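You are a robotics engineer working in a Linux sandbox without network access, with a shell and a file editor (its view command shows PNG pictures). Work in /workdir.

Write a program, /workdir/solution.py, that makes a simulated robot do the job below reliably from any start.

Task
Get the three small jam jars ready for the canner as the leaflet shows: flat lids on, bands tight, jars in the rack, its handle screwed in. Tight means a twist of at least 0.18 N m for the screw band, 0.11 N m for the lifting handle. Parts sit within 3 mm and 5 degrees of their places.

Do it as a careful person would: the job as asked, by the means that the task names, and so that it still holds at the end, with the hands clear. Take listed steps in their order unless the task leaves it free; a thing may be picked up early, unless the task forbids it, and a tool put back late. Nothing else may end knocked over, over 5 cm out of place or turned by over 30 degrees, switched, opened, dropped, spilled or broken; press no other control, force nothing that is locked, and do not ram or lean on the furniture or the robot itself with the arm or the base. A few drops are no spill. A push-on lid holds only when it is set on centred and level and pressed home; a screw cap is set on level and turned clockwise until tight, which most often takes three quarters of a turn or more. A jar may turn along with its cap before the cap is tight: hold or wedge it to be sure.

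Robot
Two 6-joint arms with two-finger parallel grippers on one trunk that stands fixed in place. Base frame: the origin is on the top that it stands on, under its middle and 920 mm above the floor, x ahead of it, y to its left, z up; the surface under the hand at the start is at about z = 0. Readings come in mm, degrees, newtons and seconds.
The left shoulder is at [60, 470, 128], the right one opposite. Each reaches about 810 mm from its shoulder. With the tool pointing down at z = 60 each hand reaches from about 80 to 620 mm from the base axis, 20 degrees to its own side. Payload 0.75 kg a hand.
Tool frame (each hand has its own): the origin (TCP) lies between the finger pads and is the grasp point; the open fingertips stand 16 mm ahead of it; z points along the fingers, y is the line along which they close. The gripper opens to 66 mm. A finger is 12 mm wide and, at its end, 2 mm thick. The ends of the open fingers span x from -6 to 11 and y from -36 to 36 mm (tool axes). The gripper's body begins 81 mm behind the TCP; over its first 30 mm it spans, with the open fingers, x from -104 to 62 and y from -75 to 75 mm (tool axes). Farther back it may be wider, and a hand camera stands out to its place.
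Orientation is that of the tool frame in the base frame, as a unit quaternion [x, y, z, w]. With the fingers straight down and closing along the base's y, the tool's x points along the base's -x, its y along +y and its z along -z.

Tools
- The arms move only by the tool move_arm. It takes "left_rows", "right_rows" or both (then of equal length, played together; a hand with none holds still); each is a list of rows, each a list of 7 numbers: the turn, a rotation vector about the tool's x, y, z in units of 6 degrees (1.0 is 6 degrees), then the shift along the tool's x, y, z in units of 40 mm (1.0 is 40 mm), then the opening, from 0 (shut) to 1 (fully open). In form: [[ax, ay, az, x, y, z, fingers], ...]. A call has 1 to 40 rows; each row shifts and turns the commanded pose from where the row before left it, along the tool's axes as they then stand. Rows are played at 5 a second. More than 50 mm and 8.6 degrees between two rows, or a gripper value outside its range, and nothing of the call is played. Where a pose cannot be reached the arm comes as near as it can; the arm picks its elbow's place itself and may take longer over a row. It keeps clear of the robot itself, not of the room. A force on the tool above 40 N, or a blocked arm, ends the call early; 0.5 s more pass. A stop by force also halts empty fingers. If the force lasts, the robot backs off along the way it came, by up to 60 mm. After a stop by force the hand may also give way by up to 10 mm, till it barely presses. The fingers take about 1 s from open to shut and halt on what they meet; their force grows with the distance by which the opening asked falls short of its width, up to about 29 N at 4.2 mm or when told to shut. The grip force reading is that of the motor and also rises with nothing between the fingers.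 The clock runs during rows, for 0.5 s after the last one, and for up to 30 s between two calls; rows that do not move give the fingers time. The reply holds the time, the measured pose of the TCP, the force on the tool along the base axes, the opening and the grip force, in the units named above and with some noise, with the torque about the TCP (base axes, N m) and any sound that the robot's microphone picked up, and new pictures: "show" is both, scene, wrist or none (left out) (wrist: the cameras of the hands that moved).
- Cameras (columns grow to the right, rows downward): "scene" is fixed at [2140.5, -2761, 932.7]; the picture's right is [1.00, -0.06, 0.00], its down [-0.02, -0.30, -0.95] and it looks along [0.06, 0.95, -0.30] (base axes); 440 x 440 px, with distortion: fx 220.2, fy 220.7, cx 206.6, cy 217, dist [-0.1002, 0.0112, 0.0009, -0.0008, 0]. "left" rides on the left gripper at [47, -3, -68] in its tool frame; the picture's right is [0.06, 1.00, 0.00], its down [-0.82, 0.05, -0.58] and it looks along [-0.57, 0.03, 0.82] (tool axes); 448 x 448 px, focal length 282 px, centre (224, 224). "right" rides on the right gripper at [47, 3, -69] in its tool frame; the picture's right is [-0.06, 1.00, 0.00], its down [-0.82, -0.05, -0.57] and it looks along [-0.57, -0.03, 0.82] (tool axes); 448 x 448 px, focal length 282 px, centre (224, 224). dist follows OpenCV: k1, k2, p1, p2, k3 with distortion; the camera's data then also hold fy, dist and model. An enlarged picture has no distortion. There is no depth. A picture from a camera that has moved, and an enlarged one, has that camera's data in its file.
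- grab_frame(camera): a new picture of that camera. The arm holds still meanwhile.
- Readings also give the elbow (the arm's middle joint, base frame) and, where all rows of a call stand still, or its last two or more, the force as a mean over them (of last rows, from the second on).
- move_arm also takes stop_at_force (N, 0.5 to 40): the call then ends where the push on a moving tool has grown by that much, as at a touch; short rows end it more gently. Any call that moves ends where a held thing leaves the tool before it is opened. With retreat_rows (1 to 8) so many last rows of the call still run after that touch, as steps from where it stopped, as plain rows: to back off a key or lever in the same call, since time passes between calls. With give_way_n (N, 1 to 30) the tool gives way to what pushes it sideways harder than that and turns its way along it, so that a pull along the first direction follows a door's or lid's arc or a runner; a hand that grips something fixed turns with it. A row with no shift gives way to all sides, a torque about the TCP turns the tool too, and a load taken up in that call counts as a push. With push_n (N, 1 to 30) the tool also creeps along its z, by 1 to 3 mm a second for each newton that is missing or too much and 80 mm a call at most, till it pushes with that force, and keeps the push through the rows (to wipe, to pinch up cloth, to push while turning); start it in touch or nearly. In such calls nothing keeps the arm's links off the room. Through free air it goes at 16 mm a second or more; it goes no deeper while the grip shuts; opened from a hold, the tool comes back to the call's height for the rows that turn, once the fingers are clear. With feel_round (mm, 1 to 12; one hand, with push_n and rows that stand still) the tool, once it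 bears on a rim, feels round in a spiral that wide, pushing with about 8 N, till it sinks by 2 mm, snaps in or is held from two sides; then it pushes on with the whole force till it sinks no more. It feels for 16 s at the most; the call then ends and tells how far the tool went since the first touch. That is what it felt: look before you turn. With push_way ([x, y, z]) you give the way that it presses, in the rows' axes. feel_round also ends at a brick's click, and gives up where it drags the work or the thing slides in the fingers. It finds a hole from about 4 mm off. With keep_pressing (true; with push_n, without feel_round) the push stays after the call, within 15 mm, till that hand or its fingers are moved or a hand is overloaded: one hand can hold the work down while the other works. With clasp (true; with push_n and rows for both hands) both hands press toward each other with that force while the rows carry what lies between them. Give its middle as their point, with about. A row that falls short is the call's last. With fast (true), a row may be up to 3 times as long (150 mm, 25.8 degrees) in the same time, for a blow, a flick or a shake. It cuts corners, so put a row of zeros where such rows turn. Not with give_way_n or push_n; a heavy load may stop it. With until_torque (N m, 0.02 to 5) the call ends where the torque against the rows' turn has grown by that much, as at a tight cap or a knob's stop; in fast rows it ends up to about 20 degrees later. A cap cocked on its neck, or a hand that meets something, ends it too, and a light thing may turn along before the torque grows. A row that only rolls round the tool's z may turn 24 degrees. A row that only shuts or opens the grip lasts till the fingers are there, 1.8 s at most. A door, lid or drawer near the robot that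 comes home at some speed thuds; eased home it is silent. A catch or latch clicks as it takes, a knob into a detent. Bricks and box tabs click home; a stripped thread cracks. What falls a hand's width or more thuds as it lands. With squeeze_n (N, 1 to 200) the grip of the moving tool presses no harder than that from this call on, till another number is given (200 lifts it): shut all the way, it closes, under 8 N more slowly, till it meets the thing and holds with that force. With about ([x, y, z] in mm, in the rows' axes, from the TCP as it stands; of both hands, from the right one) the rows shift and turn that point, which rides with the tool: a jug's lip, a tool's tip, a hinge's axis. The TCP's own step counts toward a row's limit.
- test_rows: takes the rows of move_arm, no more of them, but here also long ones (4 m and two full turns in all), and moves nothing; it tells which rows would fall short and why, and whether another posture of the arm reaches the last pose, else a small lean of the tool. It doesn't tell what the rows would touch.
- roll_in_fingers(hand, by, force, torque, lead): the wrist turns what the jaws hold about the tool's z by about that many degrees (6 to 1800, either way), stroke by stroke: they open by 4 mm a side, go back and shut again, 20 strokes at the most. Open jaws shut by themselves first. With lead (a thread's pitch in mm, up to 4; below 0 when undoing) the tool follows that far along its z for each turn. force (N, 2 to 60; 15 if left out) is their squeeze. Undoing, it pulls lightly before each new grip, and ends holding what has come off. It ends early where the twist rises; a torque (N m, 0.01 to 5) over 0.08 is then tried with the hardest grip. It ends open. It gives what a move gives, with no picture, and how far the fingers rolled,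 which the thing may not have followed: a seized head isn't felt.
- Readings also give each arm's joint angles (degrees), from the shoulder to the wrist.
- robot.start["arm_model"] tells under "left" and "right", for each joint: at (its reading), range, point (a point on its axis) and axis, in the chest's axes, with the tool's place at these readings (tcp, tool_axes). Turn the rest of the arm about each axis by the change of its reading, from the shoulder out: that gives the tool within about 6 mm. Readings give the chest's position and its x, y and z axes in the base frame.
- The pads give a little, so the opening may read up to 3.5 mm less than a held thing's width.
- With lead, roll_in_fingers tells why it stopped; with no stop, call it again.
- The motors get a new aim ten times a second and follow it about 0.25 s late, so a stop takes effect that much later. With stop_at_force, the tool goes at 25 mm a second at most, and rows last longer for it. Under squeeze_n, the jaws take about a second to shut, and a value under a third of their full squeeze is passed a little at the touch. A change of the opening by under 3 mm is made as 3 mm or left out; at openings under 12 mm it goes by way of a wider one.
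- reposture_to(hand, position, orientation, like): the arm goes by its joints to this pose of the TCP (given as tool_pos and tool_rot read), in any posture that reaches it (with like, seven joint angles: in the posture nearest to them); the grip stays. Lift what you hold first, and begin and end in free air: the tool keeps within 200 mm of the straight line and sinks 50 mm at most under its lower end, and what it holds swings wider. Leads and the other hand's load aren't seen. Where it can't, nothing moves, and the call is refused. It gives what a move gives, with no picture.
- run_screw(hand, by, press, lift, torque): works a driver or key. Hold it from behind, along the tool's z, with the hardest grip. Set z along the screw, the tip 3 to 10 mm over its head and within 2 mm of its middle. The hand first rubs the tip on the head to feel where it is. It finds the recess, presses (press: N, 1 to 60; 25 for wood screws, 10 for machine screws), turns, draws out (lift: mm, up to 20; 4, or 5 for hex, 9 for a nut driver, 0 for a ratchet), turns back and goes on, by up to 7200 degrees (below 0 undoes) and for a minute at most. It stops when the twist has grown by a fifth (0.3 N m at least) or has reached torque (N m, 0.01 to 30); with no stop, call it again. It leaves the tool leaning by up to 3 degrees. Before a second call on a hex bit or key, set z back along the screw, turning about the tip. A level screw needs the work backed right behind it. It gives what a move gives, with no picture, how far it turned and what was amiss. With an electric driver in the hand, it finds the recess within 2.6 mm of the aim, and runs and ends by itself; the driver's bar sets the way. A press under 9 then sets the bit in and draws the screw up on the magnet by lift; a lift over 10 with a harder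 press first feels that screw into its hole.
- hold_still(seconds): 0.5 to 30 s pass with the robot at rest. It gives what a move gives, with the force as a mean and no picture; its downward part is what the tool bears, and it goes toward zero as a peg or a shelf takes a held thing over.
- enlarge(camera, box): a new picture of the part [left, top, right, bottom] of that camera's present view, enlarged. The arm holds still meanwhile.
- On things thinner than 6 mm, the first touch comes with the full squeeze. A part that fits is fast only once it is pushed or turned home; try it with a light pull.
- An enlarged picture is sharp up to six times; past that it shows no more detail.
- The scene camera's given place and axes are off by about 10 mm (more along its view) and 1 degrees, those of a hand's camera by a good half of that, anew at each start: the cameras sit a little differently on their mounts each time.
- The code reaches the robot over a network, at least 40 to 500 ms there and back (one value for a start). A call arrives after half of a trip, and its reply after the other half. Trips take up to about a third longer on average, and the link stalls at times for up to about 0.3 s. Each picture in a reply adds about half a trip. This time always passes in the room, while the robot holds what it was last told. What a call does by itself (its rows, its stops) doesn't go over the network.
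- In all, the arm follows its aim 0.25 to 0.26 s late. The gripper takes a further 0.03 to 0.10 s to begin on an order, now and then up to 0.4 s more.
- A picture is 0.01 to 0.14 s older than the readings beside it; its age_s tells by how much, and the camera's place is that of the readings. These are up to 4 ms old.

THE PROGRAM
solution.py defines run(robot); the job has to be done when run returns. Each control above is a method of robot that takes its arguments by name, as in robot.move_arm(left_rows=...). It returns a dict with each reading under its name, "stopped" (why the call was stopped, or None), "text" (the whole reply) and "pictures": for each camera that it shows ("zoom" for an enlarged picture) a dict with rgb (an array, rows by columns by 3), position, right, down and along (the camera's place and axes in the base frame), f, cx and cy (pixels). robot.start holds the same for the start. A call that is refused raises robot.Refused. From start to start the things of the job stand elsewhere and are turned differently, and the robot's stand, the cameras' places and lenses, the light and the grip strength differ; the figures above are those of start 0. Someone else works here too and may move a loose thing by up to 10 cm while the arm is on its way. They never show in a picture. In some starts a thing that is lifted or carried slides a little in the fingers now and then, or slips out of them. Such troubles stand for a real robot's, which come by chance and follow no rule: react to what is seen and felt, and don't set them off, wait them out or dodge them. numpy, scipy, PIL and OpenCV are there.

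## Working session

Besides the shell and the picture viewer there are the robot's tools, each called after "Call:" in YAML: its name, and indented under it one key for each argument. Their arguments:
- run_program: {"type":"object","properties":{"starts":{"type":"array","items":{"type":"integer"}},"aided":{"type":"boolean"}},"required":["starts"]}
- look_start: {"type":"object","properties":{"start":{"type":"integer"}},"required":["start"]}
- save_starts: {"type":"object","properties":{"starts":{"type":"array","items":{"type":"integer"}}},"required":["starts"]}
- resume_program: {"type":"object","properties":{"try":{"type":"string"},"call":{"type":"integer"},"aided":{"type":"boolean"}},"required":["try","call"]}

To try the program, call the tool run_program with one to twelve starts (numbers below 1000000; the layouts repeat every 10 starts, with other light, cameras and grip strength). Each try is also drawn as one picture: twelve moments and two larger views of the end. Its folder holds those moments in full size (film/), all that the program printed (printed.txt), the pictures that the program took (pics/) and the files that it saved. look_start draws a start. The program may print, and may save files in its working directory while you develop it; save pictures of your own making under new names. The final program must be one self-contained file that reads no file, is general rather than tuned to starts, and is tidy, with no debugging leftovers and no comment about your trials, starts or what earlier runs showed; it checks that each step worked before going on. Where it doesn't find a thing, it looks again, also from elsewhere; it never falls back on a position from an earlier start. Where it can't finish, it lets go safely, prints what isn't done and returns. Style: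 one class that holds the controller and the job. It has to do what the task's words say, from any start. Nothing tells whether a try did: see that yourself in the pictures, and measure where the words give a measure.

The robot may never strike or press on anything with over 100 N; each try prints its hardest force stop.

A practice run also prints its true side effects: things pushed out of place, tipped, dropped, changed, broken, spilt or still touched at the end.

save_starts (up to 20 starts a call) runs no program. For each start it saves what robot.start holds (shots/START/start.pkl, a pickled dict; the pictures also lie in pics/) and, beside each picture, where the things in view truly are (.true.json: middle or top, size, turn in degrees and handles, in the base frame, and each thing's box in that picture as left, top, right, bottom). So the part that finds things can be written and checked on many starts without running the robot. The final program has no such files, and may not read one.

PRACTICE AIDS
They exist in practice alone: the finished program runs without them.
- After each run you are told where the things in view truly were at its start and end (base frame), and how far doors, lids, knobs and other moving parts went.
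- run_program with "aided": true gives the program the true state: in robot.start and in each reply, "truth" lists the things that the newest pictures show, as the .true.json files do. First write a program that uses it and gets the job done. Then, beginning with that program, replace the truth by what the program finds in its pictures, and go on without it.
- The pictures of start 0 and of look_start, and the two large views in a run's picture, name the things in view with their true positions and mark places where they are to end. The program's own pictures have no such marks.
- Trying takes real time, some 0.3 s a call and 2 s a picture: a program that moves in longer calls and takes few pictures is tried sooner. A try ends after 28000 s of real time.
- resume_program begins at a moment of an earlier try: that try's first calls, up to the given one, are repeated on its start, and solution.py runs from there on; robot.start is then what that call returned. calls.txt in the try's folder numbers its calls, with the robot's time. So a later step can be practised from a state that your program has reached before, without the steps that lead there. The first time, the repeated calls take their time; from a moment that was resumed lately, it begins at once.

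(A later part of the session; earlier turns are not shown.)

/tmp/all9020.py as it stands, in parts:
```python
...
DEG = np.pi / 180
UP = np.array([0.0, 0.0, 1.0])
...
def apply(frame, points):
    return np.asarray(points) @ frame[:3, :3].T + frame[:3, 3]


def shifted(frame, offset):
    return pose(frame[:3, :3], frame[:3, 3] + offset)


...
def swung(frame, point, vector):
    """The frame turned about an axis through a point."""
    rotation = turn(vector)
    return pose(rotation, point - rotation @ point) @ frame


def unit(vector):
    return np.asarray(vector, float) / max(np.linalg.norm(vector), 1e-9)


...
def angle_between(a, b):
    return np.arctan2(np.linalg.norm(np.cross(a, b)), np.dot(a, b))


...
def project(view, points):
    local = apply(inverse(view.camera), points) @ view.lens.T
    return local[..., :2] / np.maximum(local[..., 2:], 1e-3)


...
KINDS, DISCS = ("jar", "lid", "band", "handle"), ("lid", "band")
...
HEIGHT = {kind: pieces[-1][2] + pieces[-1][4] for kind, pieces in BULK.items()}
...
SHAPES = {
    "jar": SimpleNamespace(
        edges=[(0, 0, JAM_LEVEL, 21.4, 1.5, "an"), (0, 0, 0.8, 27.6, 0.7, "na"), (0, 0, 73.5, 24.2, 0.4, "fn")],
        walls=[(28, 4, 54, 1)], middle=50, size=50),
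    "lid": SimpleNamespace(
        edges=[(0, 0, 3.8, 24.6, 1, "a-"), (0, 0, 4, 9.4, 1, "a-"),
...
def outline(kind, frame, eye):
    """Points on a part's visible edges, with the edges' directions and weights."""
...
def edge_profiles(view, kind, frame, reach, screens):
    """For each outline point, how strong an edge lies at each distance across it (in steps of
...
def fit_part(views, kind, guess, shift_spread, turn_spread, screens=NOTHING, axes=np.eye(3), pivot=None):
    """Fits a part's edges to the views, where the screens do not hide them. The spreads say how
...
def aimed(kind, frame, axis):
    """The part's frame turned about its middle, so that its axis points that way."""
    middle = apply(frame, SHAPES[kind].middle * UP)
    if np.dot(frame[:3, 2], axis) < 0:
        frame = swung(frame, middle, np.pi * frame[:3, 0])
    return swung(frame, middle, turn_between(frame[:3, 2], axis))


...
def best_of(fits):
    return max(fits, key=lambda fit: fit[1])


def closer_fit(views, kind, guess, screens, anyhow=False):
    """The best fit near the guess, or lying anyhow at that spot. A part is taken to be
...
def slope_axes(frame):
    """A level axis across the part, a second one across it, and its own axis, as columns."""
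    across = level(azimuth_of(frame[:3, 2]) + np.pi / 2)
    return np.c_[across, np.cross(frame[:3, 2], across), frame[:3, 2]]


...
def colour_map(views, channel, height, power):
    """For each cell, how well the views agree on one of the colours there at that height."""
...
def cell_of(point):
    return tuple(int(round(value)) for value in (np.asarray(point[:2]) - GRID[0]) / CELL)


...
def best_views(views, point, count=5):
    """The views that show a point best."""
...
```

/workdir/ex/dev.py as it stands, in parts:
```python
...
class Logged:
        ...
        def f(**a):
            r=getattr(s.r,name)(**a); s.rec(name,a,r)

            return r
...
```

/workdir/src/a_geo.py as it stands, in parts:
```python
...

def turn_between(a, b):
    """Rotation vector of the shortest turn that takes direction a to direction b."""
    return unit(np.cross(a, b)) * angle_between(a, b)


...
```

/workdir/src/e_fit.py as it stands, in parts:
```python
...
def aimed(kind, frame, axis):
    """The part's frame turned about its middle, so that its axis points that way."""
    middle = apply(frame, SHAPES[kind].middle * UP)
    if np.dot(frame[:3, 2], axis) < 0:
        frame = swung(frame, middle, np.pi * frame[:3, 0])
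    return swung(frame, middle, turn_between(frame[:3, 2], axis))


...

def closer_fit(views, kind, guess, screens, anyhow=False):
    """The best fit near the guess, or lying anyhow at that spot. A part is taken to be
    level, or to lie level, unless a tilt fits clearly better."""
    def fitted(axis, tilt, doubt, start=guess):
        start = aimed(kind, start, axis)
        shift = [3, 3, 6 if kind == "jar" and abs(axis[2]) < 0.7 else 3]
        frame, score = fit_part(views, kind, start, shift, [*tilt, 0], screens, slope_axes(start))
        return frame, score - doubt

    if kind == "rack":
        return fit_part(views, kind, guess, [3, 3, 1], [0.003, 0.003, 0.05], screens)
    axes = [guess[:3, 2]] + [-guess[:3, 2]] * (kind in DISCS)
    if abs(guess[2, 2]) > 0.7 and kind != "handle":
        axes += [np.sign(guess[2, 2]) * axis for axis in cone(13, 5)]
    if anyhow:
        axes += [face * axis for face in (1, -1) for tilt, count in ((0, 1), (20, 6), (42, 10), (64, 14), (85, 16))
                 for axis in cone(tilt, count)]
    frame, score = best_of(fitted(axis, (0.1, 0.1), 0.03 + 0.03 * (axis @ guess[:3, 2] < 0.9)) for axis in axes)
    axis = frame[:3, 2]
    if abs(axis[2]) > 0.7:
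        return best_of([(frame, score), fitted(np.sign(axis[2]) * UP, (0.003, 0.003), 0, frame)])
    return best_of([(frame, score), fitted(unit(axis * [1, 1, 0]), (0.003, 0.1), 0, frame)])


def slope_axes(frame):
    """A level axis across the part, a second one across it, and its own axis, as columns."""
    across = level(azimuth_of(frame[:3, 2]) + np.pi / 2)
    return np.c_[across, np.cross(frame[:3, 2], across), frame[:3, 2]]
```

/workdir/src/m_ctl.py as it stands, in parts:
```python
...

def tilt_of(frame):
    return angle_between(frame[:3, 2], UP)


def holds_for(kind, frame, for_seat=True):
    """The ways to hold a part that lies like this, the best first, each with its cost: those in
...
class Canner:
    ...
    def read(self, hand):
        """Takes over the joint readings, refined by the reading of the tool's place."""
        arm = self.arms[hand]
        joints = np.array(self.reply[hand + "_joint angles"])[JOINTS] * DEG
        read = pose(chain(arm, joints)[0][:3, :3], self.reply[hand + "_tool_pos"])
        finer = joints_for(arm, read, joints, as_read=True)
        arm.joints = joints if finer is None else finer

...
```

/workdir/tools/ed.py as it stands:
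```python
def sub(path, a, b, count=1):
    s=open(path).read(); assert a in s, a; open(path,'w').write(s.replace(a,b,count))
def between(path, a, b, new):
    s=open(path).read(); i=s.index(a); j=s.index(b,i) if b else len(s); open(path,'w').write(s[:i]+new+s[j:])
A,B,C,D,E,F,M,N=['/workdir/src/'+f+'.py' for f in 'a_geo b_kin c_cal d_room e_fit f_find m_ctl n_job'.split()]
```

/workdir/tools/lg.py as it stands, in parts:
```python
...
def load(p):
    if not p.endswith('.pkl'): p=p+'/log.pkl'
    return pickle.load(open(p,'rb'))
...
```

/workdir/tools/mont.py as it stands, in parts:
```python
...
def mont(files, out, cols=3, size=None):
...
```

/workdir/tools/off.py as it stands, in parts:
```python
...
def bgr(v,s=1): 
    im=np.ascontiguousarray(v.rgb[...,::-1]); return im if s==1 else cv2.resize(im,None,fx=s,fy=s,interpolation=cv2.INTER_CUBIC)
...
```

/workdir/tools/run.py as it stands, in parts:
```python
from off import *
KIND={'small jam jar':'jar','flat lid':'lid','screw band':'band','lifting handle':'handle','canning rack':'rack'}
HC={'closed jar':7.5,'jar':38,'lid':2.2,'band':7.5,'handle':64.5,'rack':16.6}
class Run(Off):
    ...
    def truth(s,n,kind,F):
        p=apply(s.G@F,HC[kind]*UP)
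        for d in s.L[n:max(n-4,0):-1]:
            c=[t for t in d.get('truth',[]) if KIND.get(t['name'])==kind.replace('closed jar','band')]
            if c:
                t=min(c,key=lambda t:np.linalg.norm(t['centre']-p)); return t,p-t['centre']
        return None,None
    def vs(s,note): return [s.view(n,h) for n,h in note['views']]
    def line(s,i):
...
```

```bash
cd /workdir/tools && cat > /tmp/a80.py <<'E'
from run import *
r=Run('027_start80'); c=r.c
st=[(i,n) for i,n in enumerate(r.N) if n['what']=='stock']
for i,n in st[:6]:
    print(i,n['n'],[(k,round(float(s),2),apply(f,HC[k]*UP).round(),round(tilt_of(f)/DEG)) for s,k,f in n['extra'] if k=='jar'])
    T=[]
    for d in r.L[n['views'][0][0]:n['views'][-1][0]+1]:
        for t in d.get('truth',[]):
            if t['name']=='small jam jar': T=[u for u in T if np.linalg.norm(np.subtract(t['centre'],u['centre']))>12]+[t]
    print('   ',[(np.round(t['centre']),t['tilt']) for t in T])
for i in range(st[1][0],st[4][0]): 
    if r.N[i]['what']!='route': print(r.line(i))
n=st[3][1]; vs=r.vs(n)
m=cv2.GaussianBlur(colour_map(vs,0,30,1),(0,0),9); cv2.imwrite('../v/jam80.png',np.clip(m*400,0,255).astype(np.uint8)[::-1].T[::-1,:].copy())
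P=np.array([355,-145,28.]); print(m[cell_of(P)[::-1]])
ims=[]
for v in best_views(vs,P,6):
    p=project(v,P[None])[0].astype(int); im=cv2.copyMakeBorder(bgr(v),80,80,80,80,0); ims.append(cv2.resize(im[p[1]:p[1]+160,p[0]:p[0]+160],None,fx=2,fy=2,interpolation=cv2.INTER_CUBIC))
cv2.imwrite('../v/j80.png',np.vstack([np.hstack(ims[:3]),np.hstack(ims[3:])]))
E
PYTHONPATH=.:$PYTHONPATH OMP_NUM_THREADS=1 python3 /tmp/a80.py
```

```text
0 11 [('jar', 0.61, array([ 324., -220.,   38.]), 1), ('jar', 0.56, array([  16., -188.,   40.]), 13), ('jar', 0.64, array([ 156., -288.,   48.]), 1)]
    [(array([  20., -191.,   38.]), 0), (array([ 327., -220.,   38.]), 0), (array([ 158., -287.,   48.]), 0)]
13 58 [('jar', 0.59, array([ 324., -220.,   38.]), 0), ('jar', 0.57, array([ 156., -289.,   49.]), 1), ('jar', 0.67, array([ 156., -288.,   49.]), 1), ('jar', 0.67, array([ 324., -221.,   38.]), 1)]
    [(array([ -26., -150.,   28.]), 90), (array([ 158., -287.,   48.]), 0), (array([ 327., -220.,   38.]), 0)]
43 149 [('jar', 0.53, array([ -29., -153.,   27.]), 88), ('jar', 0.47, array([ 347., -147.,   28.]), 87), ('jar', 0.57, array([ 156., -288.,   49.]), 0), ('jar', 0.42, array([ -52., -423.,   31.]), 112), ('jar', 0.66, array([ 156., -288.,   49.]), 1)]
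    [(array([ -26., -150.,   28.]), 90), (array([ 355., -145.,   28.]), 90), (array([ 158., -287.,   48.]), 0)]
124 392 [('jar', 0.49, array([ 349., -147.,   25.]), 85), ('jar', 0.56, array([174.,  21.,  46.]), 9), ('jar', 0.6, array([105., -19.,  46.]), 9)]
    [(array([ 355., -145.,   28.]), 90), (array([178.,  24.,  46.]), 0), (array([109., -19.,  46.]), 0)]
151 472 [('jar', 0.46, array([ 349., -146.,   23.]), 85), ('jar', 0.6, array([174.,  25.,  46.]), 10), ('jar', 0.6, array([104., -20.,  46.]), 9), ('jar', 0.38, array([-63., 105.,  38.]), 94)]
    [(array([178.,  24.,  46.]), 0), (array([109., -19.,  46.]), 0), (array([ 355., -145.,   28.]), 90)]
186 572 [('jar', 0.47, array([ 348., -146.,   27.]), 87), ('jar', 0.58, array([174.,  25.,  45.]), 9), ('jar', 0.61, array([106., -24.,  46.]), 11)]
    [(array([ 355., -145.,   28.]), 90), (array([178.,  24.,  46.]), 0), (array([109., -19.,  46.]), 0)]
13[58] stock 0.00
17[68] locate rack 0.70 [153.1 -19.6 -0.2] t0.0 err[-0.3 -0.1 -0.6]/t0 d[0.1 0.1 1.5]
20[76] locate handle 0.25 [155.7 -22.3 29.7] t0.3 d[ 2.6 -2.8 3.9]
23[84] locate jar 0.23 [181.1 -65.8 5.2] t0.1 err[-142.5 155.6 5.2]/t0 d[ 1.8 -6. -2.6]
27[94] locate jar 0.16 [175.4 32.3 10.2] t9.7 err[-147.4 247.2 9.7]/t0 d[0.6 9.1 2.5]
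31[104] locate jar 0.20 [109.5 -25.1 12.6] t0.2 err[-214. 196.7 12.6]/t0 d[ 4.3 -2.9 4.9]
34[112] locate jar 0.58 [ 324.5 -220.1 -0.1] t0.1 err[-0.1 0.3 -0.1]/t0 d[ 1.6 0.2 -0.4]
37[120] locate rack 0.73 [153.2 -19.6 -0.3] t0.0 err[-0.2 -0.1 -0.7]/t0 d[ 0.1 -0. -0. ]
39[124] confirm jar 0.61 [ 324.7 -219.8 -0.8] t0.1 err[ 0.1 0.6 -0.8]/t0 d[ 0.2 0.3 -0.7]
41[131] setback 0.00 <run_path>.Setback: injected: the held thing left the tool
43[149] stock 0.00
47[159] locate rack 0.65 [153.2 -19.8 -0. ] t0.0 err[-0.2 -0.3 -0.4]/t0 d[ 0.2 -0.1 1.6]
50[167] locate handle 0.23 [156.1 -22.6 31.7] t0.1 err[ 14.7 167. 21.2]/t0 d[ 2.9 -2.8 5.7]
53[175] locate jar 0.24 [182.1 -64.9 5.3] t0.3 err[-169.7 81.5 15.3]/t90 d[ 2.7 -4.9 -2.7]
57[185] locate jar 0.19 [180.5 28.7 3.2] t0.3 err[-170.7 174.8 13.2]/t90 d[ 5.6 5.6 -4.7]
61[195] locate jar 0.23 [105.9 -28. 4.7] t0.2 err[-48.5 260.7 -5.3]/t0 d[ 0.7 -5.6 -3.3]
64[203] locate jar 0.34 [ 372.7 -119.5 30.1] t93.3 err[-3.3 -3.6 -0.1]/t90 d[ 1.1 -2.2 4.7]
67[211] locate jar 0.29 [ 368.6 -112.7 27.2] t90.0 err[-5.6 1.7 -0.8]/t90 d[-3. 4.6 1.8]
70[219] locate jar 0.24 [ -42.4 -475.7 25.5] t89.9 err[-199.6 -148.1 -22.4]/t0 d[ 7.8 -87.7 -19.6]
73[227] locate jar 0.19 [ -47.9 -478.5 38.7] t102.0 err[-204.9 -151.6 -17.2]/t0 d[ 2.2 -90.5 -6.4]
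76[235] locate jar 0.53 [ 10.3 -151.4 27.8] t89.1 err[ 1.1 -0.4 0.4]/t90 d[0.9 0.3 2.3]
78[239] confirm jar 0.51 [ 9.2 -150.9 26.8] t89.1 err[ 0.1 0. -0.6]/t90 d[-1. 0.4 -1. ]
80[250] load jar 0.36 [ -47.4 -154.4 53.7] t89.7 err[ 1.4 0.5 -0.2]/t91 d[1.1 0.7 0.2]
81[252] down jar 0.00 [ -47.4 -156.1 27.3] t89.7 d[ 0.6 -1.1 -0.7]
84[262] locate jar 0.53 [ -48.8 -158.5 26.9] t88.4 err[-0. -0.1 -0. ]/t90 d[-1.4 -2.4 -0.4]
86[266] confirm jar 0.54 [ -48.7 -158.6 27. ] t88.4 err[ 0.1 -0.2 0.1]/t90 d[ 0.1 -0.1 0.1]
88[277] load jar 0.65 [ -47.6 -156. 55.6] t91.2 err[-0.8 -0.2 -0.1]/t92 d[ 0.1 -0.2 0.4]
89[282] down jar 0.00 [ -48. -154.8 27.9] t90.1 d[-0. 0.2 -0.1]
92[292] locate jar 0.57 [ -48.6 -150.2 26. ] t88.4 err[-0.7 0.3 0.1]/t90 d[-0.6 4.6 -1.9]
95[300] locate rack 0.73 [152.9 -19.6 -0.3] t0.0 err[-0.5 -0.1 -0.7]/t0 d[-0.3 0.2 -0.3]
97[304] confirm jar 0.63 [ -48.3 -150.1 26.2] t88.4 err[-0.5 0.4 0.3]/t90 d[0.2 0.1 0.2]
99[313] load jar 0.68 [174.3 22.3 52.5] t1.6 err[ 0.2 -0.3 -0.5]/t1 d[ 1.4 -0.1 0.4]
100[313] hover rack 0.68 [153. -19.7 0.2] t0.0 err[-0.4 -0.3 -0.2]/t0 d[ 0.1 -0.1 0.5]
101[316] load jar 0.73 [173.3 23.3 34.8] t0.3 err[ 0. 0.5 -0.2]/t0 d[ 0.1 0.2 -0. ]
102[321] down jar 0.00 [174.6 22.5 7.8] t0.1 d[ 0. -0.7 0.1]
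105[331] locate jar 0.65 [173.7 22.8 7.6] t0.3 err[-0.2 0.1 -0.4]/t0 d[-0.9 0.3 -0.2]
108[339] locate jar 0.62 [ 156. -288.2 9.9] t0.2 err[-0. 0.1 -0.1]/t0 d[-0.4 -0.1 -1.5]
111[347] locate rack 0.73 [153.2 -19.6 -0. ] t0.0 err[-0.1 -0.1 -0.4]/t0 d[0.3 0. 0.2]
113[351] confirm jar 0.63 [ 156.2 -288. 9.4] t0.2 err[ 0.2 0.3 -0.6]/t0 d[ 0.2 0.2 -0.5]
115[359] load jar 0.69 [104.3 -21.9 49.8] t0.3 err[ 0.1 -0. -0.2]/t0 d[0. 0. 0.2]
116[359] hover rack 0.56 [153.3 -19.9 -0.2] t0.0 err[-0.1 -0.4 -0.6]/t0 d[ 0. -0.3 -0.2]
117[362] load jar 0.70 [104.5 -21.3 34.7] t0.1 err[ 0.2 0.4 -0.3]/t0 d[-0. 0.1 0. ]
118[364] down jar 0.00 [104.9 -20.8 7.9] t0.1 d[-0.4 1.4 -0. ]
121[374] locate jar 0.66 [104.8 -20.8 8.2] t0.1 err[-0.6 -0.1 0.2]/t0 d[-0.5 1.4 0.3]
122[374] setback 0.00 <run_path>.Setback: no jar is to be seen
124[392] stock 0.00
128[402] locate rack 0.73 [153.1 -19.6 -0.1] t0.1 err[-0.2 -0.1 -0.5]/t0 d[ 0.3 0.6 -0.1]
131[410] locate handle 0.31 [155.2 -27.1 23.7] t0.2 d[ 2. -7.4 -2.2]
134[418] locate jar 0.21 [179.7 -69.5 5.8] t9.7 err[ 73.9 -42.8 -2.7]/t0 d[ 0.4 -9.6 -2. ]
138[428] locate jar 0.59 [173.8 23. 7.6] t0.4 err[-0.3 0.1 -0.4]/t0 d[-1. -0.2 -0.2]
142[438] locate jar 0.72 [104.8 -20.9 8. ] t0.0 err[-0.5 -0.2 -0. ]/t0 d[-0.4 1.3 0. ]
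145[446] locate jar 0.30 [ 374.1 -117.6 28.8] t89.7 err[-1.9 -1.8 1. ]/t90 d[-0.5 1.5 7.1]
148[454] locate jar 0.33 [ 373.5 -116.1 24.1] t90.2 err[-1.8 -0.9 -4.1]/t90 d[-1.1 3. 2.3]
149[454] setback 0.00 <run_path>.Setback: no jar is to be seen
0.7458336
```

```bash
cd /workdir/tools && cat sh.py; OMP_NUM_THREADS=1 python3 sh.py 027_start80 145 148
```

```text
from run import *
ims=[]
for a in sys.argv[1:]:
    if '_' in a: r=Run(a); continue
    n=r.N[int(a)]
    for v in r.vs(n):
        im=bgr(v); F=n['frame'] if n['frame'] is not None else n['guess']
        if F is not None: dots(im,v,outline(n['kind'],F,v.camera[:3,3])[0][::2])
        cv2.putText(im,'%s %s %.2f'%(a,n['what'],n['score']),(3,14),0,.5,(0,255,255)); ims.append(im)
mont(ims,'../v/a.png',min(4,len(ims)),448 if len(ims)<9 else 360)
```

View /workdir/v/j80.png

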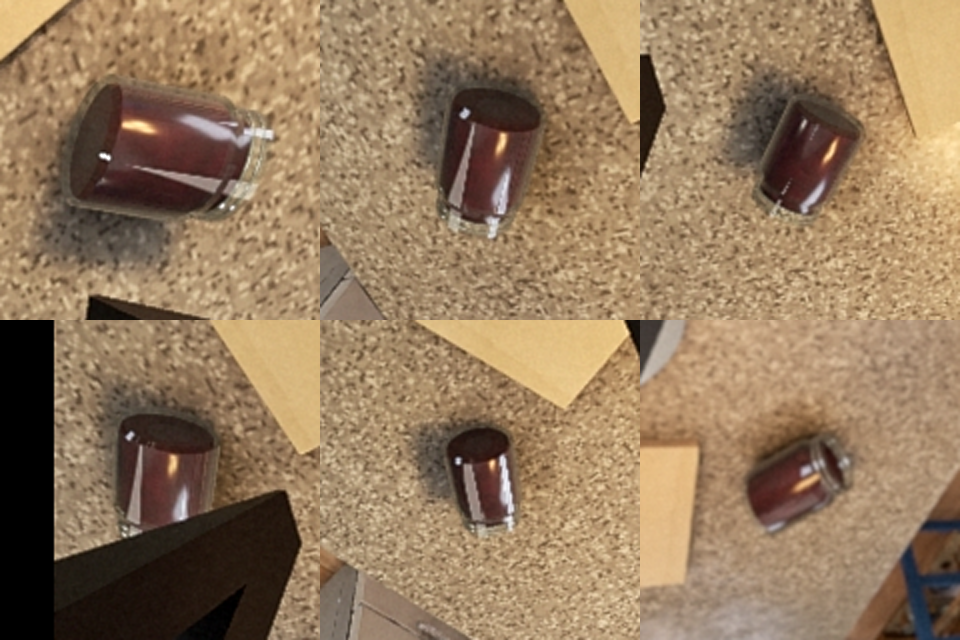

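View /workdir/v/a.png

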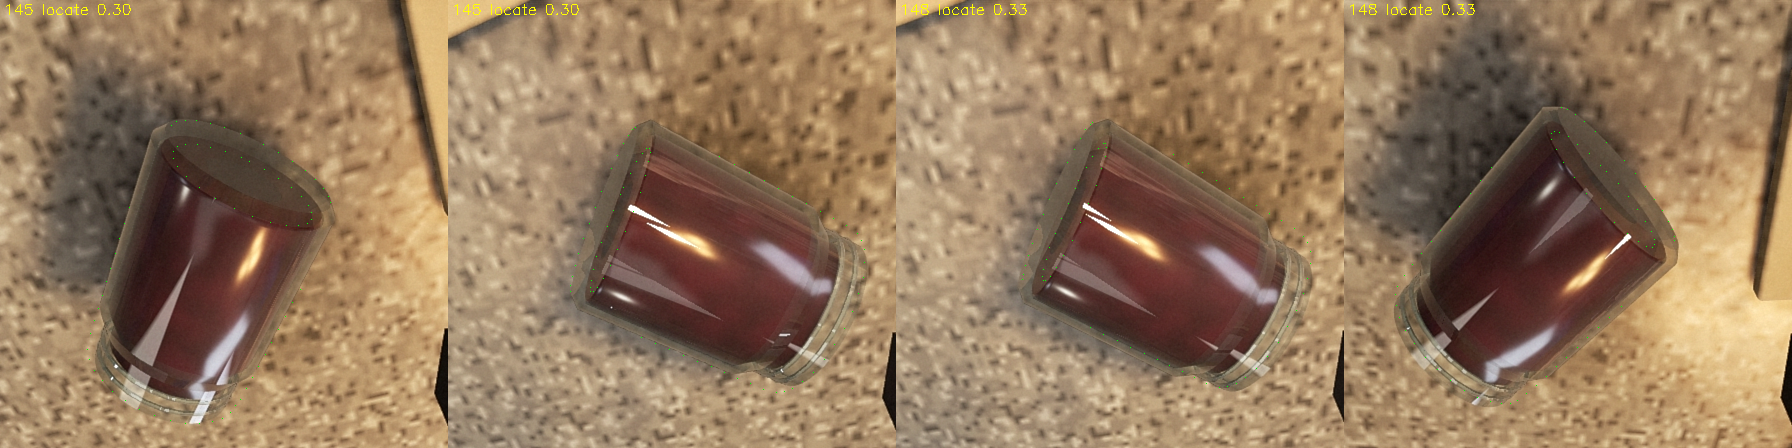

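```bash
cd /workdir/tools && cat > /tmp/jd.py <<'E'
from run import *
from multiprocessing import Pool
def job(p):
    out=[]
    try: r=Run(os.path.basename(p))
    except Exception as e: return out
    for i,n in enumerate(r.N):
        if n['what'] in('locate','confirm') and n['kind']=='jar':
            t,d=r.truth(n['n'],'jar',n['frame'])
            if t is None: continue
            g=r.truth(n['n'],'jar',n['guess'])
            out.append(dict(run=os.path.basename(p),i=i,what=n['what'],score=n['score'],err=d,tilt=t['tilt'],ftilt=tilt_of(n['frame'])/DEG,gerr=g[1],gtilt=g[0]['tilt'],place=np.linalg.norm(n['guess'][:2,3]-n['parts'][0][1][:2,3])<55))
    return out
if __name__=='__main__':
    R=sum(Pool(2).map(job,sorted(glob.glob('/workdir/runs/02[3567]_*'))),[])
    pickle.dump(R,open('/tmp/jd.pkl','wb'))
    for w in('locate','confirm'):
        for name,f in(('lying',lambda x:x['gtilt']>45),('up',lambda x:x['gtilt']<45)):
            X=[x for x in R if x['what']==w and f(x) and np.linalg.norm(x['gerr'])<15]
            print(w,name,len(X),np.percentile([x['score'] for x in X],[0,5,25,50,100]),np.percentile([np.linalg.norm(x['err']) for x in X],[50,75,95,100]))
E
time PYTHONPATH=.:$PYTHONPATH OMP_NUM_THREADS=1 python3 /tmp/jd.py
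```

```text
locate lying 50 [0.29 0.3  0.34 0.48 0.57] [1.59 4.8  9.38 9.72]
locate up 388 [0.45 0.55 0.6  0.64 0.79] [0.65 0.87 1.28 8.3 ]
confirm lying 28 [0.3  0.42 0.5  0.54 0.7 ] [1.42 2.06 4.09 4.52]
confirm up 114 [0.51 0.54 0.6  0.64 0.84] [0.86 1.21 1.8  9.33]
real	0m4.756s
user	0m4.560s
sys	0m2.545s
```

```bash
cd /workdir/tools && cat > /tmp/jd2.py <<'E'
from run import *
R=pickle.load(open('/tmp/jd.pkl','rb'))
def strength(views,F,edges,walls,scr):
    SHAPES['x']=SimpleNamespace(edges=edges,walls=walls,middle=50,size=50)
    P=[edge_profiles(v,'x',F,1.5,scr) for v in views]; P=[p for p in P if p]
    if not P: return np.nan
    return np.concatenate([p.strength[:,29:32].mean(1) for p in P]).mean()
runs={}
for name,f in(('lying',lambda x:x['tilt']>45),('up',lambda x:x['tilt']<25 and not x['place'])):
    X=[x for x in R if x['what']=='locate' and f(x) and x['score']>.5 and np.linalg.norm(x['err'])<1.3]
    X=X[::max(1,len(X)//14)]; print(name,len(X)); W=[];Fo=[];Ne=[];To=[]
    rr=np.arange(22,29.6,.5); zz=np.arange(-1,8,1.)
    for x in X:
        r=runs.get(x['run']) or runs.setdefault(x['run'],Run(x['run'])); n=r.N[x['i']]; vs=r.vs(n); F=n['frame']; s=n['screens']
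        W.append([strength(vs,F,[],[(a,6,50,1)],s) for a in rr])
        Fo.append([[strength(vs,F,[(0,0,z,a,1,'nn')],[],s) for a in (24,25,26,27,28)] for z in zz])
        To.append([[strength(vs,F,[(0,0,z,a,1,'nn')],[],s) for a in (21,22,23,24,25,26,27,28)] for z in np.arange(50,78,1.5)])
    print('wall',dict(zip(rr.tolist(),np.nanmean(W,0).round(2).tolist())))
    print('foot near, r 24..28'); [print(z,a) for z,a in zip(zz,np.nanmean(Fo,0))]
    print('top near, r 21..28'); [print(z,a) for z,a in zip(np.arange(50,78,1.5),np.nanmean(To,0))]
E
time PYTHONPATH=.:$PYTHONPATH OMP_NUM_THREADS=1 python3 /tmp/jd2.py 2>&1 | grep -v Warn
```

```text
lying 13
wall {22.0: 0.17000000178813934, 22.5: 0.20999999344348907, 23.0: 0.2199999988079071, 23.5: 0.20000000298023224, 24.0: 0.2199999988079071, 24.5: 0.2199999988079071, 25.0: 0.4000000059604645, 25.5: 0.36000001430511475, 26.0: 0.10000000149011612, 26.5: 0.1599999964237213, 27.0: 0.27000001072883606, 27.5: 0.12999999523162842, 28.0: 0.6299999952316284, 28.5: 0.1899999976158142, 29.0: 0.11999999731779099, 29.5: 0.1599999964237213}
foot near, r 24..28
-1.0 [0.18 0.15 0.14 0.14 0.13]
0.0 [0.17 0.18 0.15 0.16 0.15]
1.0 [0.21 0.21 0.29 0.23 0.2 ]
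2.0 [0.17 0.16 0.2  0.2  0.19]
3.0 [0.17 0.16 0.14 0.16 0.25]
4.0 [0.19 0.17 0.19 0.2  0.24]
5.0 [0.3  0.28 0.19 0.19 0.24]
6.0 [0.28 0.29 0.33 0.19 0.18]
7.0 [0.14 0.16 0.23 0.27 0.19]
top near, r 21..28
50.0 [0.12 0.12 0.12 0.13 0.14 0.13 0.13 0.16]
51.5 [0.14 0.13 0.12 0.13 0.15 0.14 0.13 0.15]
53.0 [0.14 0.14 0.13 0.13 0.15 0.12 0.13 0.15]
54.5 [0.12 0.15 0.15 0.15 0.13 0.14 0.17 0.19]
56.0 [0.12 0.12 0.12 0.14 0.31 0.2  0.16 0.2 ]
57.5 [0.17 0.18 0.16 0.18 0.17 0.22 0.23 0.22]
59.0 [0.16 0.15 0.2  0.14 0.14 0.15 0.17 0.15]
60.5 [0.14 0.2  0.16 0.16 0.14 0.17 0.15 0.17]
62.0 [0.29 0.21 0.18 0.15 0.21 0.2  0.16 0.17]
63.5 [0.17 0.24 0.25 0.2  0.21 0.16 0.16 0.18]
65.0 [0.21 0.16 0.14 0.15 0.17 0.2  0.24 0.22]
66.5 [0.22 0.26 0.29 0.3  0.3  0.21 0.23 0.22]
68.0 [0.54 0.51 0.28 0.31 0.39 0.29 0.18 0.18]
69.5 [0.28 0.35 0.24 0.25 0.29 0.21 0.25 0.27]
71.0 [0.28 0.21 0.14 0.17 0.27 0.24 0.25 0.28]
72.5 [0.2  0.3  0.36 0.34 0.36 0.21 0.21 0.23]
74.0 [0.22 0.24 0.35 0.3  0.21 0.25 0.24 0.27]
75.5 [0.18 0.15 0.17 0.17 0.18 0.22 0.27 0.22]
77.0 [0.33 0.16 0.24 0.34 0.19 0.19 0.18 0.17]
up 16
wall {22.0: 0.23000000417232513, 22.5: 0.25999999046325684, 23.0: 0.25, 23.5: 0.25999999046325684, 24.0: 0.2199999988079071, 24.5: 0.23000000417232513, 25.0: 0.36000001430511475, 25.5: 0.3700000047683716, 26.0: 0.09000000357627869, 26.5: 0.12999999523162842, 27.0: 0.18000000715255737, 27.5: 0.33000001311302185, 28.0: 0.5799999833106995, 28.5: 0.1899999976158142, 29.0: 0.09000000357627869, 29.5: 0.14000000059604645}
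foot near, r 24..28
-1.0 [0.21 0.24 0.08 0.26 0.28]
0.0 [0.21 0.24 0.07 0.15 0.31]
1.0 [0.17 0.19 0.08 0.07 0.4 ]
2.0 [0.11 0.18 0.1  0.07 0.54]
3.0 [0.09 0.23 0.16 0.08 0.57]
4.0 [0.09 0.26 0.19 0.08 0.43]
5.0 [0.1  0.22 0.16 0.09 0.3 ]
6.0 [0.11 0.12 0.14 0.1  0.23]
7.0 [0.12 0.07 0.19 0.13 0.21]
top near, r 21..28
50.0 [0.28 0.19 0.17 0.22 0.13 0.29 0.18 0.15]
51.5 [0.35 0.21 0.18 0.16 0.16 0.14 0.27 0.14]
53.0 [0.3  0.27 0.19 0.13 0.25 0.14 0.37 0.13]
54.5 [0.32 0.35 0.22 0.17 0.22 0.12 0.12 0.19]
56.0 [0.31 0.27 0.27 0.2  0.06 0.19 0.08 0.58]
57.5 [0.27 0.35 0.37 0.25 0.07 0.32 0.12 0.44]
59.0 [0.28 0.33 0.25 0.34 0.07 0.19 0.12 0.19]
60.5 [0.34 0.26 0.34 0.53 0.06 0.15 0.22 0.16]
62.0 [0.32 0.28 0.34 0.18 0.06 0.13 0.17 0.16]
63.5 [0.31 0.36 0.27 0.31 0.45 0.11 0.14 0.22]
65.0 [0.39 0.3  0.28 0.32 0.42 0.1  0.13 0.21]
66.5 [0.43 0.26 0.39 0.24 0.46 0.24 0.13 0.18]
68.0 [0.19 0.33 0.34 0.23 0.56 0.27 0.11 0.17]
69.5 [0.17 0.3  0.34 0.33 0.34 0.27 0.21 0.16]
71.0 [0.21 0.2  0.53 0.3  0.27 0.44 0.26 0.16]
72.5 [0.25 0.14 0.38 0.14 0.36 0.28 0.26 0.22]
74.0 [0.43 0.09 0.17 0.39 0.3  0.27 0.37 0.26]
75.5 [0.31 0.06 0.15 0.5  0.25 0.32 0.29 0.26]
77.0 [0.06 0.44 0.14 0.28 0.35 0.28 0.28 0.34]
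real	0m38.265s
user	0m36.107s
sys	0m1.985s
```

```bash
cd /workdir/tools && cat > /tmp/jd3.py <<'E'
from run import *
from multiprocessing import Pool
R=pickle.load(open('/tmp/jd.pkl','rb'))
base=SHAPES['jar']
V={'old':(base.edges,base.walls),
 'jam':(base.edges+[(0,0,5.6,25.3,.7,'na')],[(28,4,54,.7),(25.3,7,54,.7)]),
 'jam2':([(0,0,68,21.4,1.5,'an'),(0,0,.9,26.3,.4,'na'),(0,0,73.5,24.2,.4,'fn'),(0,0,5.6,25.3,1,'na')],[(28,4,54,.7),(25.3,7,54,.7)]),
 'jam3':([(0,0,68,21.4,1.5,'an'),(0,0,73.5,24.2,.4,'fn'),(0,0,5.6,25.3,1,'na')],[(28,4,54,.7),(25.3,7,54,.7)]),
}
ly=[x for x in R if x['gtilt']>45 and np.linalg.norm(x['gerr'])<15]
up=[x for x in R if x['gtilt']<45 and np.linalg.norm(x['gerr'])<15][::14]
ng=[x for x in R if np.linalg.norm(x['gerr'])>40 and x['score']<.45][::6]
runs={}
def job(x):
    if x['run'] not in runs: runs.clear(); runs[x['run']]=Run(x['run'])
    r=runs[x['run']]; n=r.N[x['i']]; vs=r.vs(n); out=[]
    for k in sys.argv[1:]:
        base.edges,base.walls=V[k]
        F,s=closer_fit(vs,'jar',n['guess'],n['screens']) if x['what']=='locate' else fit_part(vs,'jar',n['guess'],[2,2,1],[0,0,0],n['screens'])
        out.append((s,np.linalg.norm(r.truth(n['n'],'jar',F)[1])))
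    return out
if __name__=='__main__':
  for name,X in(('lying',[x for x in ly if x['what']=='locate']),('lying confirm',[x for x in ly if x['what']!='locate']),('up',up),('neg',ng)):
    O=np.array(Pool(2).map(job,X,4)); print(name,len(X))
    for j,k in enumerate(sys.argv[1:]): print('  ',k,np.percentile(O[:,j,0],[0,5,25,50,95,100]),np.percentile(O[:,j,1],[50,75,95,100]) if name!='neg' else '')
    if name=='lying': print([(x['run'][-2:],x['i'],o.round(2).tolist()[-1]) for x,o in zip(X,O) if o[-1,1]>2 or o[-1,0]<.42])
E
time PYTHONPATH=.:$PYTHONPATH OMP_NUM_THREADS=1 python3 /tmp/jd3.py old jam jam2 jam3 2>&1 | grep -v Warn
```

```text
lying 50
   old [0.28 0.29 0.34 0.47 0.55 0.57] [ 2.06  5.35  9.46 10.01]
   jam [0.3  0.31 0.33 0.43 0.49 0.52] [1.52 4.11 5.61 9.85]
   jam2 [0.29 0.31 0.36 0.43 0.51 0.52] [ 1.43  4.24  5.83 10.04]
   jam3 [0.3  0.31 0.36 0.46 0.52 0.55] [ 1.36  4.17  5.85 11.56]
[('58', 71, [0.34, 4.71]), ('58', 74, [0.32, 4.56]), ('58', 103, [0.31, 11.56]), ('58', 106, [0.33, 4.98]), ('58', 135, [0.36, 0.5]), ('80', 64, [0.34, 4.1]), ('80', 67, [0.34, 5.93]), ('80', 145, [0.3, 4.19]), ('80', 148, [0.35, 5.61]), ('80', 180, [0.37, 4.05]), ('80', 183, [0.39, 4.09]), ('80', 207, [0.36, 5.41]), ('80', 210, [0.32, 4.02]), ('80', 285, [0.36, 5.76]), ('80', 288, [0.34, 5.19]), ('80', 312, [0.3, 3.09]), ('80', 315, [0.34, 5.57]), ('86', 4, [0.38, 4.82]), ('86', 7, [0.36, 6.18]), ('89', 32, [0.41, 1.01])]
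lying confirm 28
   old [0.3  0.42 0.5  0.54 0.63 0.7 ] [1.42 1.93 3.22 4.45]
   jam [0.38 0.41 0.47 0.51 0.63 0.67] [1.25 1.75 3.04 3.6 ]
   jam2 [0.41 0.45 0.52 0.56 0.65 0.67] [0.9  1.26 1.99 2.67]
   jam3 [0.44 0.47 0.54 0.58 0.67 0.69] [0.88 1.33 2.18 2.9 ]
up 36
   old [0.55 0.56 0.63 0.66 0.75 0.8 ] [0.65 0.89 1.41 1.91]
   jam [0.48 0.52 0.58 0.61 0.72 0.8 ] [0.64 0.92 1.56 1.97]
   jam2 [0.46 0.47 0.55 0.59 0.72 0.8 ] [0.65 0.95 1.87 1.97]
   jam3 [0.48 0.5  0.57 0.6  0.72 0.8 ] [0.65 0.94 1.75 3.88]
neg 18
   old [0.14 0.16 0.2  0.23 0.26 0.26] 
   jam [0.15 0.16 0.19 0.21 0.26 0.27] 
   jam2 [0.15 0.17 0.19 0.21 0.25 0.27] 
   jam3 [0.15 0.18 0.21 0.22 0.25 0.27] 
real	1m32.179s
user	2m41.902s
sys	0m7.633s
```

```bash
cd /workdir/tools && cat > /tmp/e2.py <<'E'
from ed import *
sub(E,'''        frame = swung(frame, middle, np.pi * frame[:3, 0])
''','''        frame = swung(frame, apply(frame, HEIGHT[kind] / 2 * UP) if kind == "jar" else middle, np.pi * frame[:3, 0])
        middle = apply(frame, SHAPES[kind].middle * UP)
''')
sub(E,'''[-guess[:3, 2]] * (kind in DISCS)''','''[-guess[:3, 2]] * (kind in DISCS or kind == "jar" and tilt_of(guess) > 45 * DEG)''')
sub(M,'''def tilt_of(frame):
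    return angle_between(frame[:3, 2], UP)


''','')
sub(A,'''def turn_between(a, b):''','''def tilt_of(frame):
    return angle_between(frame[:3, 2], UP)


def turn_between(a, b):''')
sub(E,'''tilt_of(guess) > 45 * DEG)''','''abs(float(guess[2, 2])) < 0.7)''')
s=open('/tmp/jd3.py').read()
s=s.replace("}\nly=",""" 'jam4':([(0,0,68,21.4,1.5,'an'),(0,0,2.5,28,.5,'n-'),(0,0,73.5,24.2,.4,'fn'),(0,0,5.6,25.3,1,'-a')],[(28,4,54,.8),(25.3,7,54,.4)]),
 'jam5':([(0,0,68,21.4,1.5,'an'),(0,0,2.5,28,.7,'n-'),(0,0,73.5,24.2,.4,'fn'),(0,0,5.6,25.3,1,'-a')],[(28,4,54,1)]),
}\nly=""")
open('/tmp/jd3.py','w').write(s)
E
PYTHONPATH=.:$PYTHONPATH python3 /tmp/e2.py; time PYTHONPATH=.:$PYTHONPATH OMP_NUM_THREADS=1 python3 /tmp/jd3.py old jam3 jam5 jam4 2>&1 | grep -v Warn
```

```text
lying 50
   old [0.33 0.36 0.46 0.5  0.55 0.57] [ 1.12  1.82  5.31 10.01]
   jam3 [0.33 0.35 0.43 0.47 0.52 0.55] [1.2  1.61 5.42 5.61]
   jam5 [0.3  0.32 0.43 0.47 0.53 0.58] [1.29 2.95 6.15 7.52]
   jam4 [0.29 0.32 0.43 0.47 0.52 0.56] [1.3  2.07 6.8  9.28]
[('58', 71, [0.31, 7.42]), ('58', 103, [0.29, 9.28]), ('58', 106, [0.32, 8.28]), ('58', 135, [0.38, 4.57]), ('80', 67, [0.4, 5.99]), ('80', 148, [0.32, 2.42]), ('80', 180, [0.41, 5.27]), ('80', 183, [0.4, 5.28]), ('80', 285, [0.42, 5.46]), ('80', 288, [0.4, 6.03]), ('80', 315, [0.46, 5.48]), ('85', 91, [0.48, 4.19]), ('86', 4, [0.42, 2.21]), ('86', 53, [0.39, 1.61])]
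lying confirm 28
   old [0.3  0.42 0.5  0.54 0.63 0.7 ] [1.42 1.93 3.22 4.45]
   jam3 [0.44 0.47 0.54 0.58 0.67 0.69] [0.88 1.33 2.18 2.9 ]
   jam5 [0.43 0.45 0.55 0.58 0.65 0.7 ] [0.89 1.51 3.2  3.85]
   jam4 [0.44 0.46 0.53 0.56 0.66 0.68] [0.88 1.39 3.5  4.77]
up 36
   old [0.55 0.56 0.63 0.66 0.75 0.8 ] [0.65 0.89 1.41 1.91]
   jam3 [0.48 0.5  0.57 0.6  0.72 0.8 ] [0.65 0.94 1.75 3.88]
   jam5 [0.55 0.57 0.64 0.66 0.75 0.8 ] [0.65 1.   1.4  1.91]
   jam4 [0.55 0.56 0.6  0.64 0.73 0.8 ] [0.66 0.93 1.46 2.58]
neg 18
   old [0.14 0.16 0.2  0.23 0.26 0.26] 
   jam3 [0.15 0.18 0.21 0.22 0.25 0.27] 
   jam5 [0.14 0.17 0.2  0.23 0.25 0.26] 
   jam4 [0.15 0.15 0.18 0.21 0.26 0.27] 
real	1m35.002s
user	2m52.218s
sys	0m8.694s
```

```bash
cd /workdir/tools && cat > /tmp/jd4.py <<'E'
import sys; sys.argv=['x']
exec(open('/tmp/jd3.py').read().split("runs={}")[0])
base.edges,base.walls=V['jam3']; ims=[]
for run,i in (('027_start80',67),('027_start80',148),('023_start58',103),('027_start86',53)):
    r=Run(run); n=r.N[i]; vs=r.vs(n)
    F,s=closer_fit(vs,'jar',n['guess'],n['screens']); t,d=r.truth(n['n'],'jar',F); print(run,i,s,d,F[:3,2],n['guess'][:3,2],r.truth(n['n'],'jar',n['guess'])[1],{k:v for k,v in t.items() if k in('turn','size','tilt')})
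    for v in vs:
        im=bgr(v); [cv2.circle(im,tuple(p.round().astype(int)),1,(0,255,0),-1) for p in project(v,outline('jar',F,v.camera[:3,3])[0])]; ims.append(im)
mont(ims,'../v/a.png',4,448)
E
PYTHONPATH=.:$PYTHONPATH OMP_NUM_THREADS=1 python3 /tmp/jd4.py
```

```text
027_start80 67 0.42275591348044006 [-3.6  -3.91  0.06] [0.63 0.78 0.  ] [-0.63 -0.77  0.06] [-4.66 -1.27 -0.32] {'size': [56.0, 56.0, 76.0], 'tilt': 90}
027_start80 148 0.3470618892671176 [ 0.24 -2.33 -5.1 ] [-0.62 -0.79 -0.  ] [-0.67 -0.74  0.08] [-2.94 -1.9  -3.26] {'size': [56.0, 56.0, 76.0], 'tilt': 90}
023_start58 103 0.4576329866822822 [-1.13 -0.31  1.56] [ 0.98  0.21 -0.  ] [-0.93 -0.36  0.09] [-7.62  1.45 -2.43] {'size': [56.0, 56.0, 76.0], 'tilt': 90}
027_start86 53 0.4692628665104749 [0.48 1.48 0.18] [ 0.01 -1.    0.02] [ 0. -1.  0.] [-8.01 -3.4   0.25] {'size': [56.0, 56.0, 76.0], 'tilt': 90}
```

View /workdir/v/a.png

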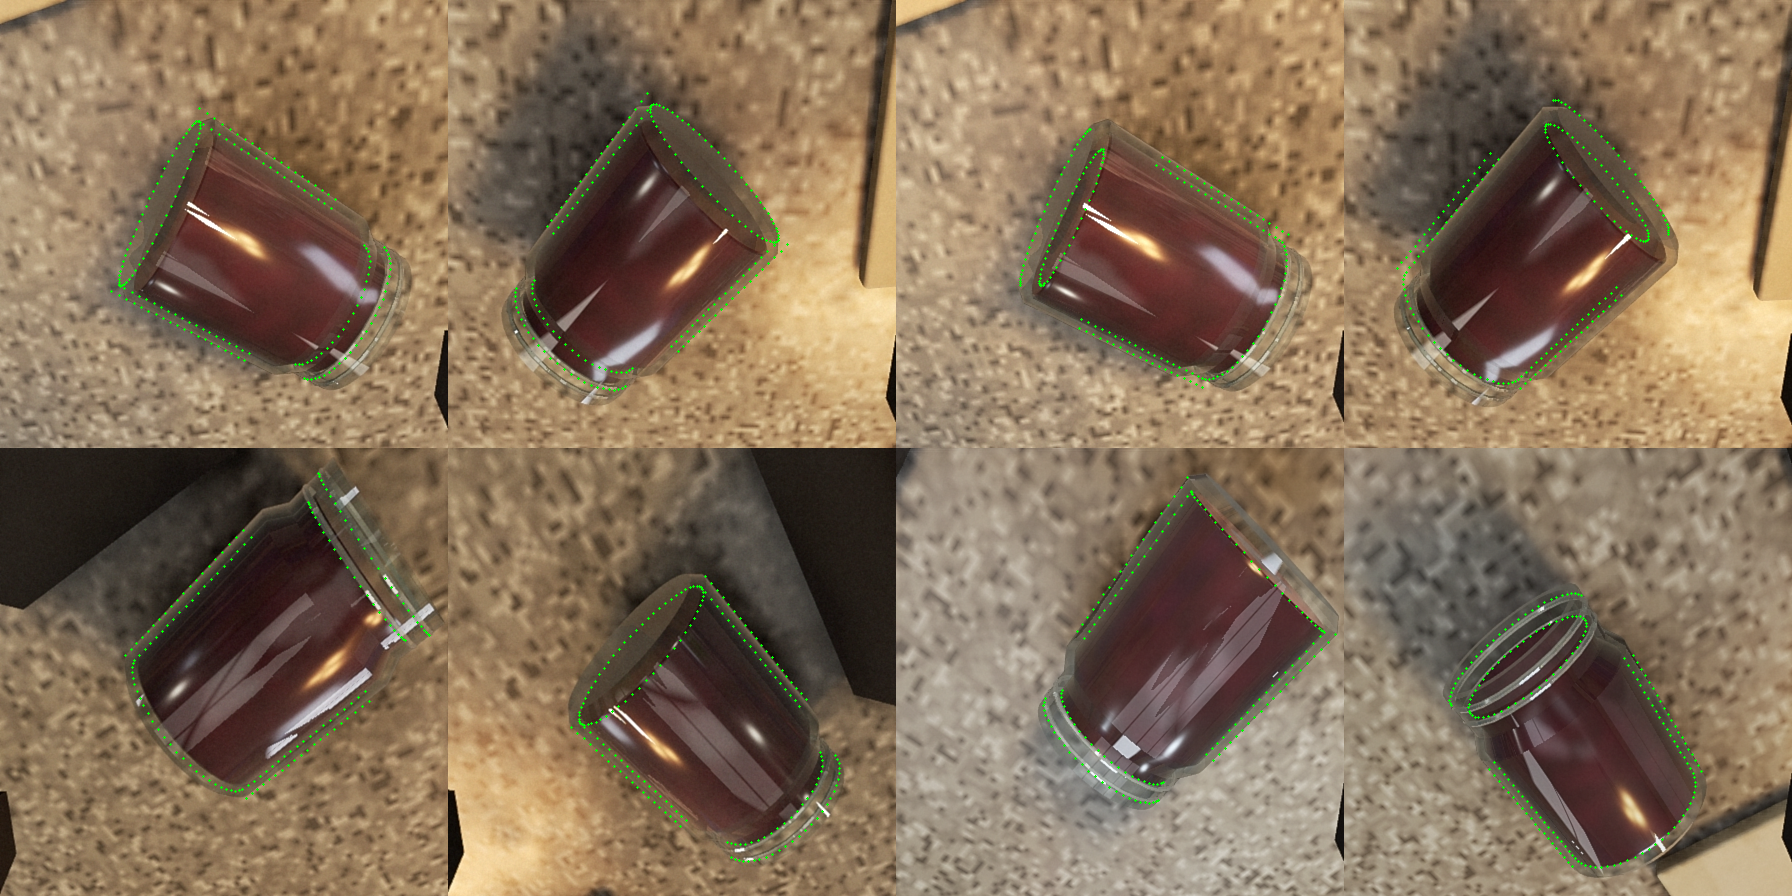

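```bash
cd /workdir/tools && cat > /tmp/e3.py <<'E'
from ed import *
between(E,'def closer_fit(','def slope_axes','''def closer_fit(views, kind, guess, screens, anyhow=False):
    """The best fit near the guess, or lying anyhow at that spot. A part is taken to be
    level, or to lie level, unless a tilt fits clearly better."""
    def fitted(start, tilt, doubt=0):
        frame, score = fit_part(views, kind, start, [3, 3, 3], [*tilt, 0], screens, slope_axes(start))
        return frame, score - doubt

    if kind == "rack":
        return fit_part(views, kind, guess, [3, 3, 1], [0.003, 0.003, 0.05], screens)
    lying_jar = kind == "jar" and abs(guess[2, 2]) < 0.7
    axes = [guess[:3, 2], -guess[:3, 2]] if kind in DISCS or lying_jar else [guess[:3, 2]]
    if abs(guess[2, 2]) > 0.7 and kind != "handle":
        axes += [np.sign(guess[2, 2]) * axis for axis in cone(13, 5)]
    starts = [shifted(aimed(kind, guess, axis), slide * axis)
              for axis in axes for slide in (range(-12, 13, 4) if lying_jar else [0])]
    if anyhow:
        starts += [aimed(kind, guess, face * axis) for tilt, count in ((0, 1), (20, 6), (42, 10), (64, 14), (85, 16))
                   for axis in cone(tilt, count) for face in (1, -1)]
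    frame, score = best_of(fitted(start, (0.1, 0.1), 0.03 + 0.03 * (start[:3, 2] @ guess[:3, 2] < 0.9 and not lying_jar))
                           for start in starts)
    axis = frame[:3, 2]
    if abs(axis[2]) > 0.7:
        return best_of([(frame, score), fitted(aimed(kind, frame, np.sign(axis[2]) * UP), (0.003, 0.003))])
    return best_of([(frame, score), fitted(aimed(kind, frame, unit(axis * [1, 1, 0])), (0.003, 0.1))])


''')
s=open('/tmp/jd3.py').read()
s=s.replace("}\nly=",""" 'jam6':([(0,0,68,21.4,1.5,'an'),(0,0,2.5,28,.4,'n-'),(0,0,73.5,24.2,.4,'fn'),(0,0,5.6,25.3,.8,'na')],[(28,4,54,.8),(25.3,7,54,.5),(21.4,62,68,1.5),(23.5,62,76,1)]),
}\nly=""")
open('/tmp/jd3.py','w').write(s)
E
PYTHONPATH=.:$PYTHONPATH python3 /tmp/e3.py; time PYTHONPATH=.:$PYTHONPATH OMP_NUM_THREADS=1 python3 /tmp/jd3.py old jam6 jam4 jam3 2>&1 | grep -v Warn
```

```text
lying 50
   old [0.34 0.41 0.47 0.5  0.54 0.57] [1.13 1.87 5.22 7.43]
   jam6 [0.35 0.41 0.44 0.45 0.49 0.5 ] [1.01 1.3  2.54 5.78]
   jam4 [0.31 0.42 0.46 0.48 0.52 0.56] [1.13 1.47 4.19 6.24]
   jam3 [0.36 0.41 0.45 0.48 0.52 0.55] [1.1  1.47 5.77 6.53]
[('58', 71, [0.43, 3.39]), ('58', 74, [0.42, 2.78]), ('58', 103, [0.41, 5.99]), ('58', 106, [0.36, 2.22]), ('58', 135, [0.38, 6.53]), ('80', 76, [0.46, 5.75]), ('86', 4, [0.45, 3.62]), ('89', 32, [0.49, 5.78]), ('89', 326, [0.48, 5.49])]
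lying confirm 28
   old [0.3  0.42 0.5  0.54 0.63 0.7 ] [1.42 1.93 3.22 4.45]
   jam6 [0.41 0.43 0.49 0.54 0.63 0.64] [0.98 1.37 2.77 3.67]
   jam4 [0.44 0.46 0.53 0.56 0.66 0.68] [0.88 1.39 3.5  4.77]
   jam3 [0.44 0.47 0.54 0.58 0.67 0.69] [0.88 1.33 2.18 2.9 ]
up 36
   old [0.55 0.56 0.63 0.66 0.75 0.8 ] [0.65 0.89 1.41 1.91]
   jam6 [0.49 0.52 0.58 0.61 0.69 0.8 ] [0.67 1.02 1.57 1.79]
   jam4 [0.55 0.56 0.6  0.64 0.73 0.8 ] [0.66 0.93 1.46 2.58]
   jam3 [0.48 0.5  0.57 0.6  0.72 0.8 ] [0.65 0.94 1.75 3.88]
neg 18
   old [0.17 0.17 0.22 0.23 0.26 0.26] 
   jam6 [0.15 0.17 0.19 0.21 0.26 0.27] 
   jam4 [0.16 0.16 0.18 0.21 0.26 0.27] 
   jam3 [0.16 0.18 0.21 0.22 0.25 0.27] 
real	3m55.507s
user	7m5.489s
sys	0m18.227s
```

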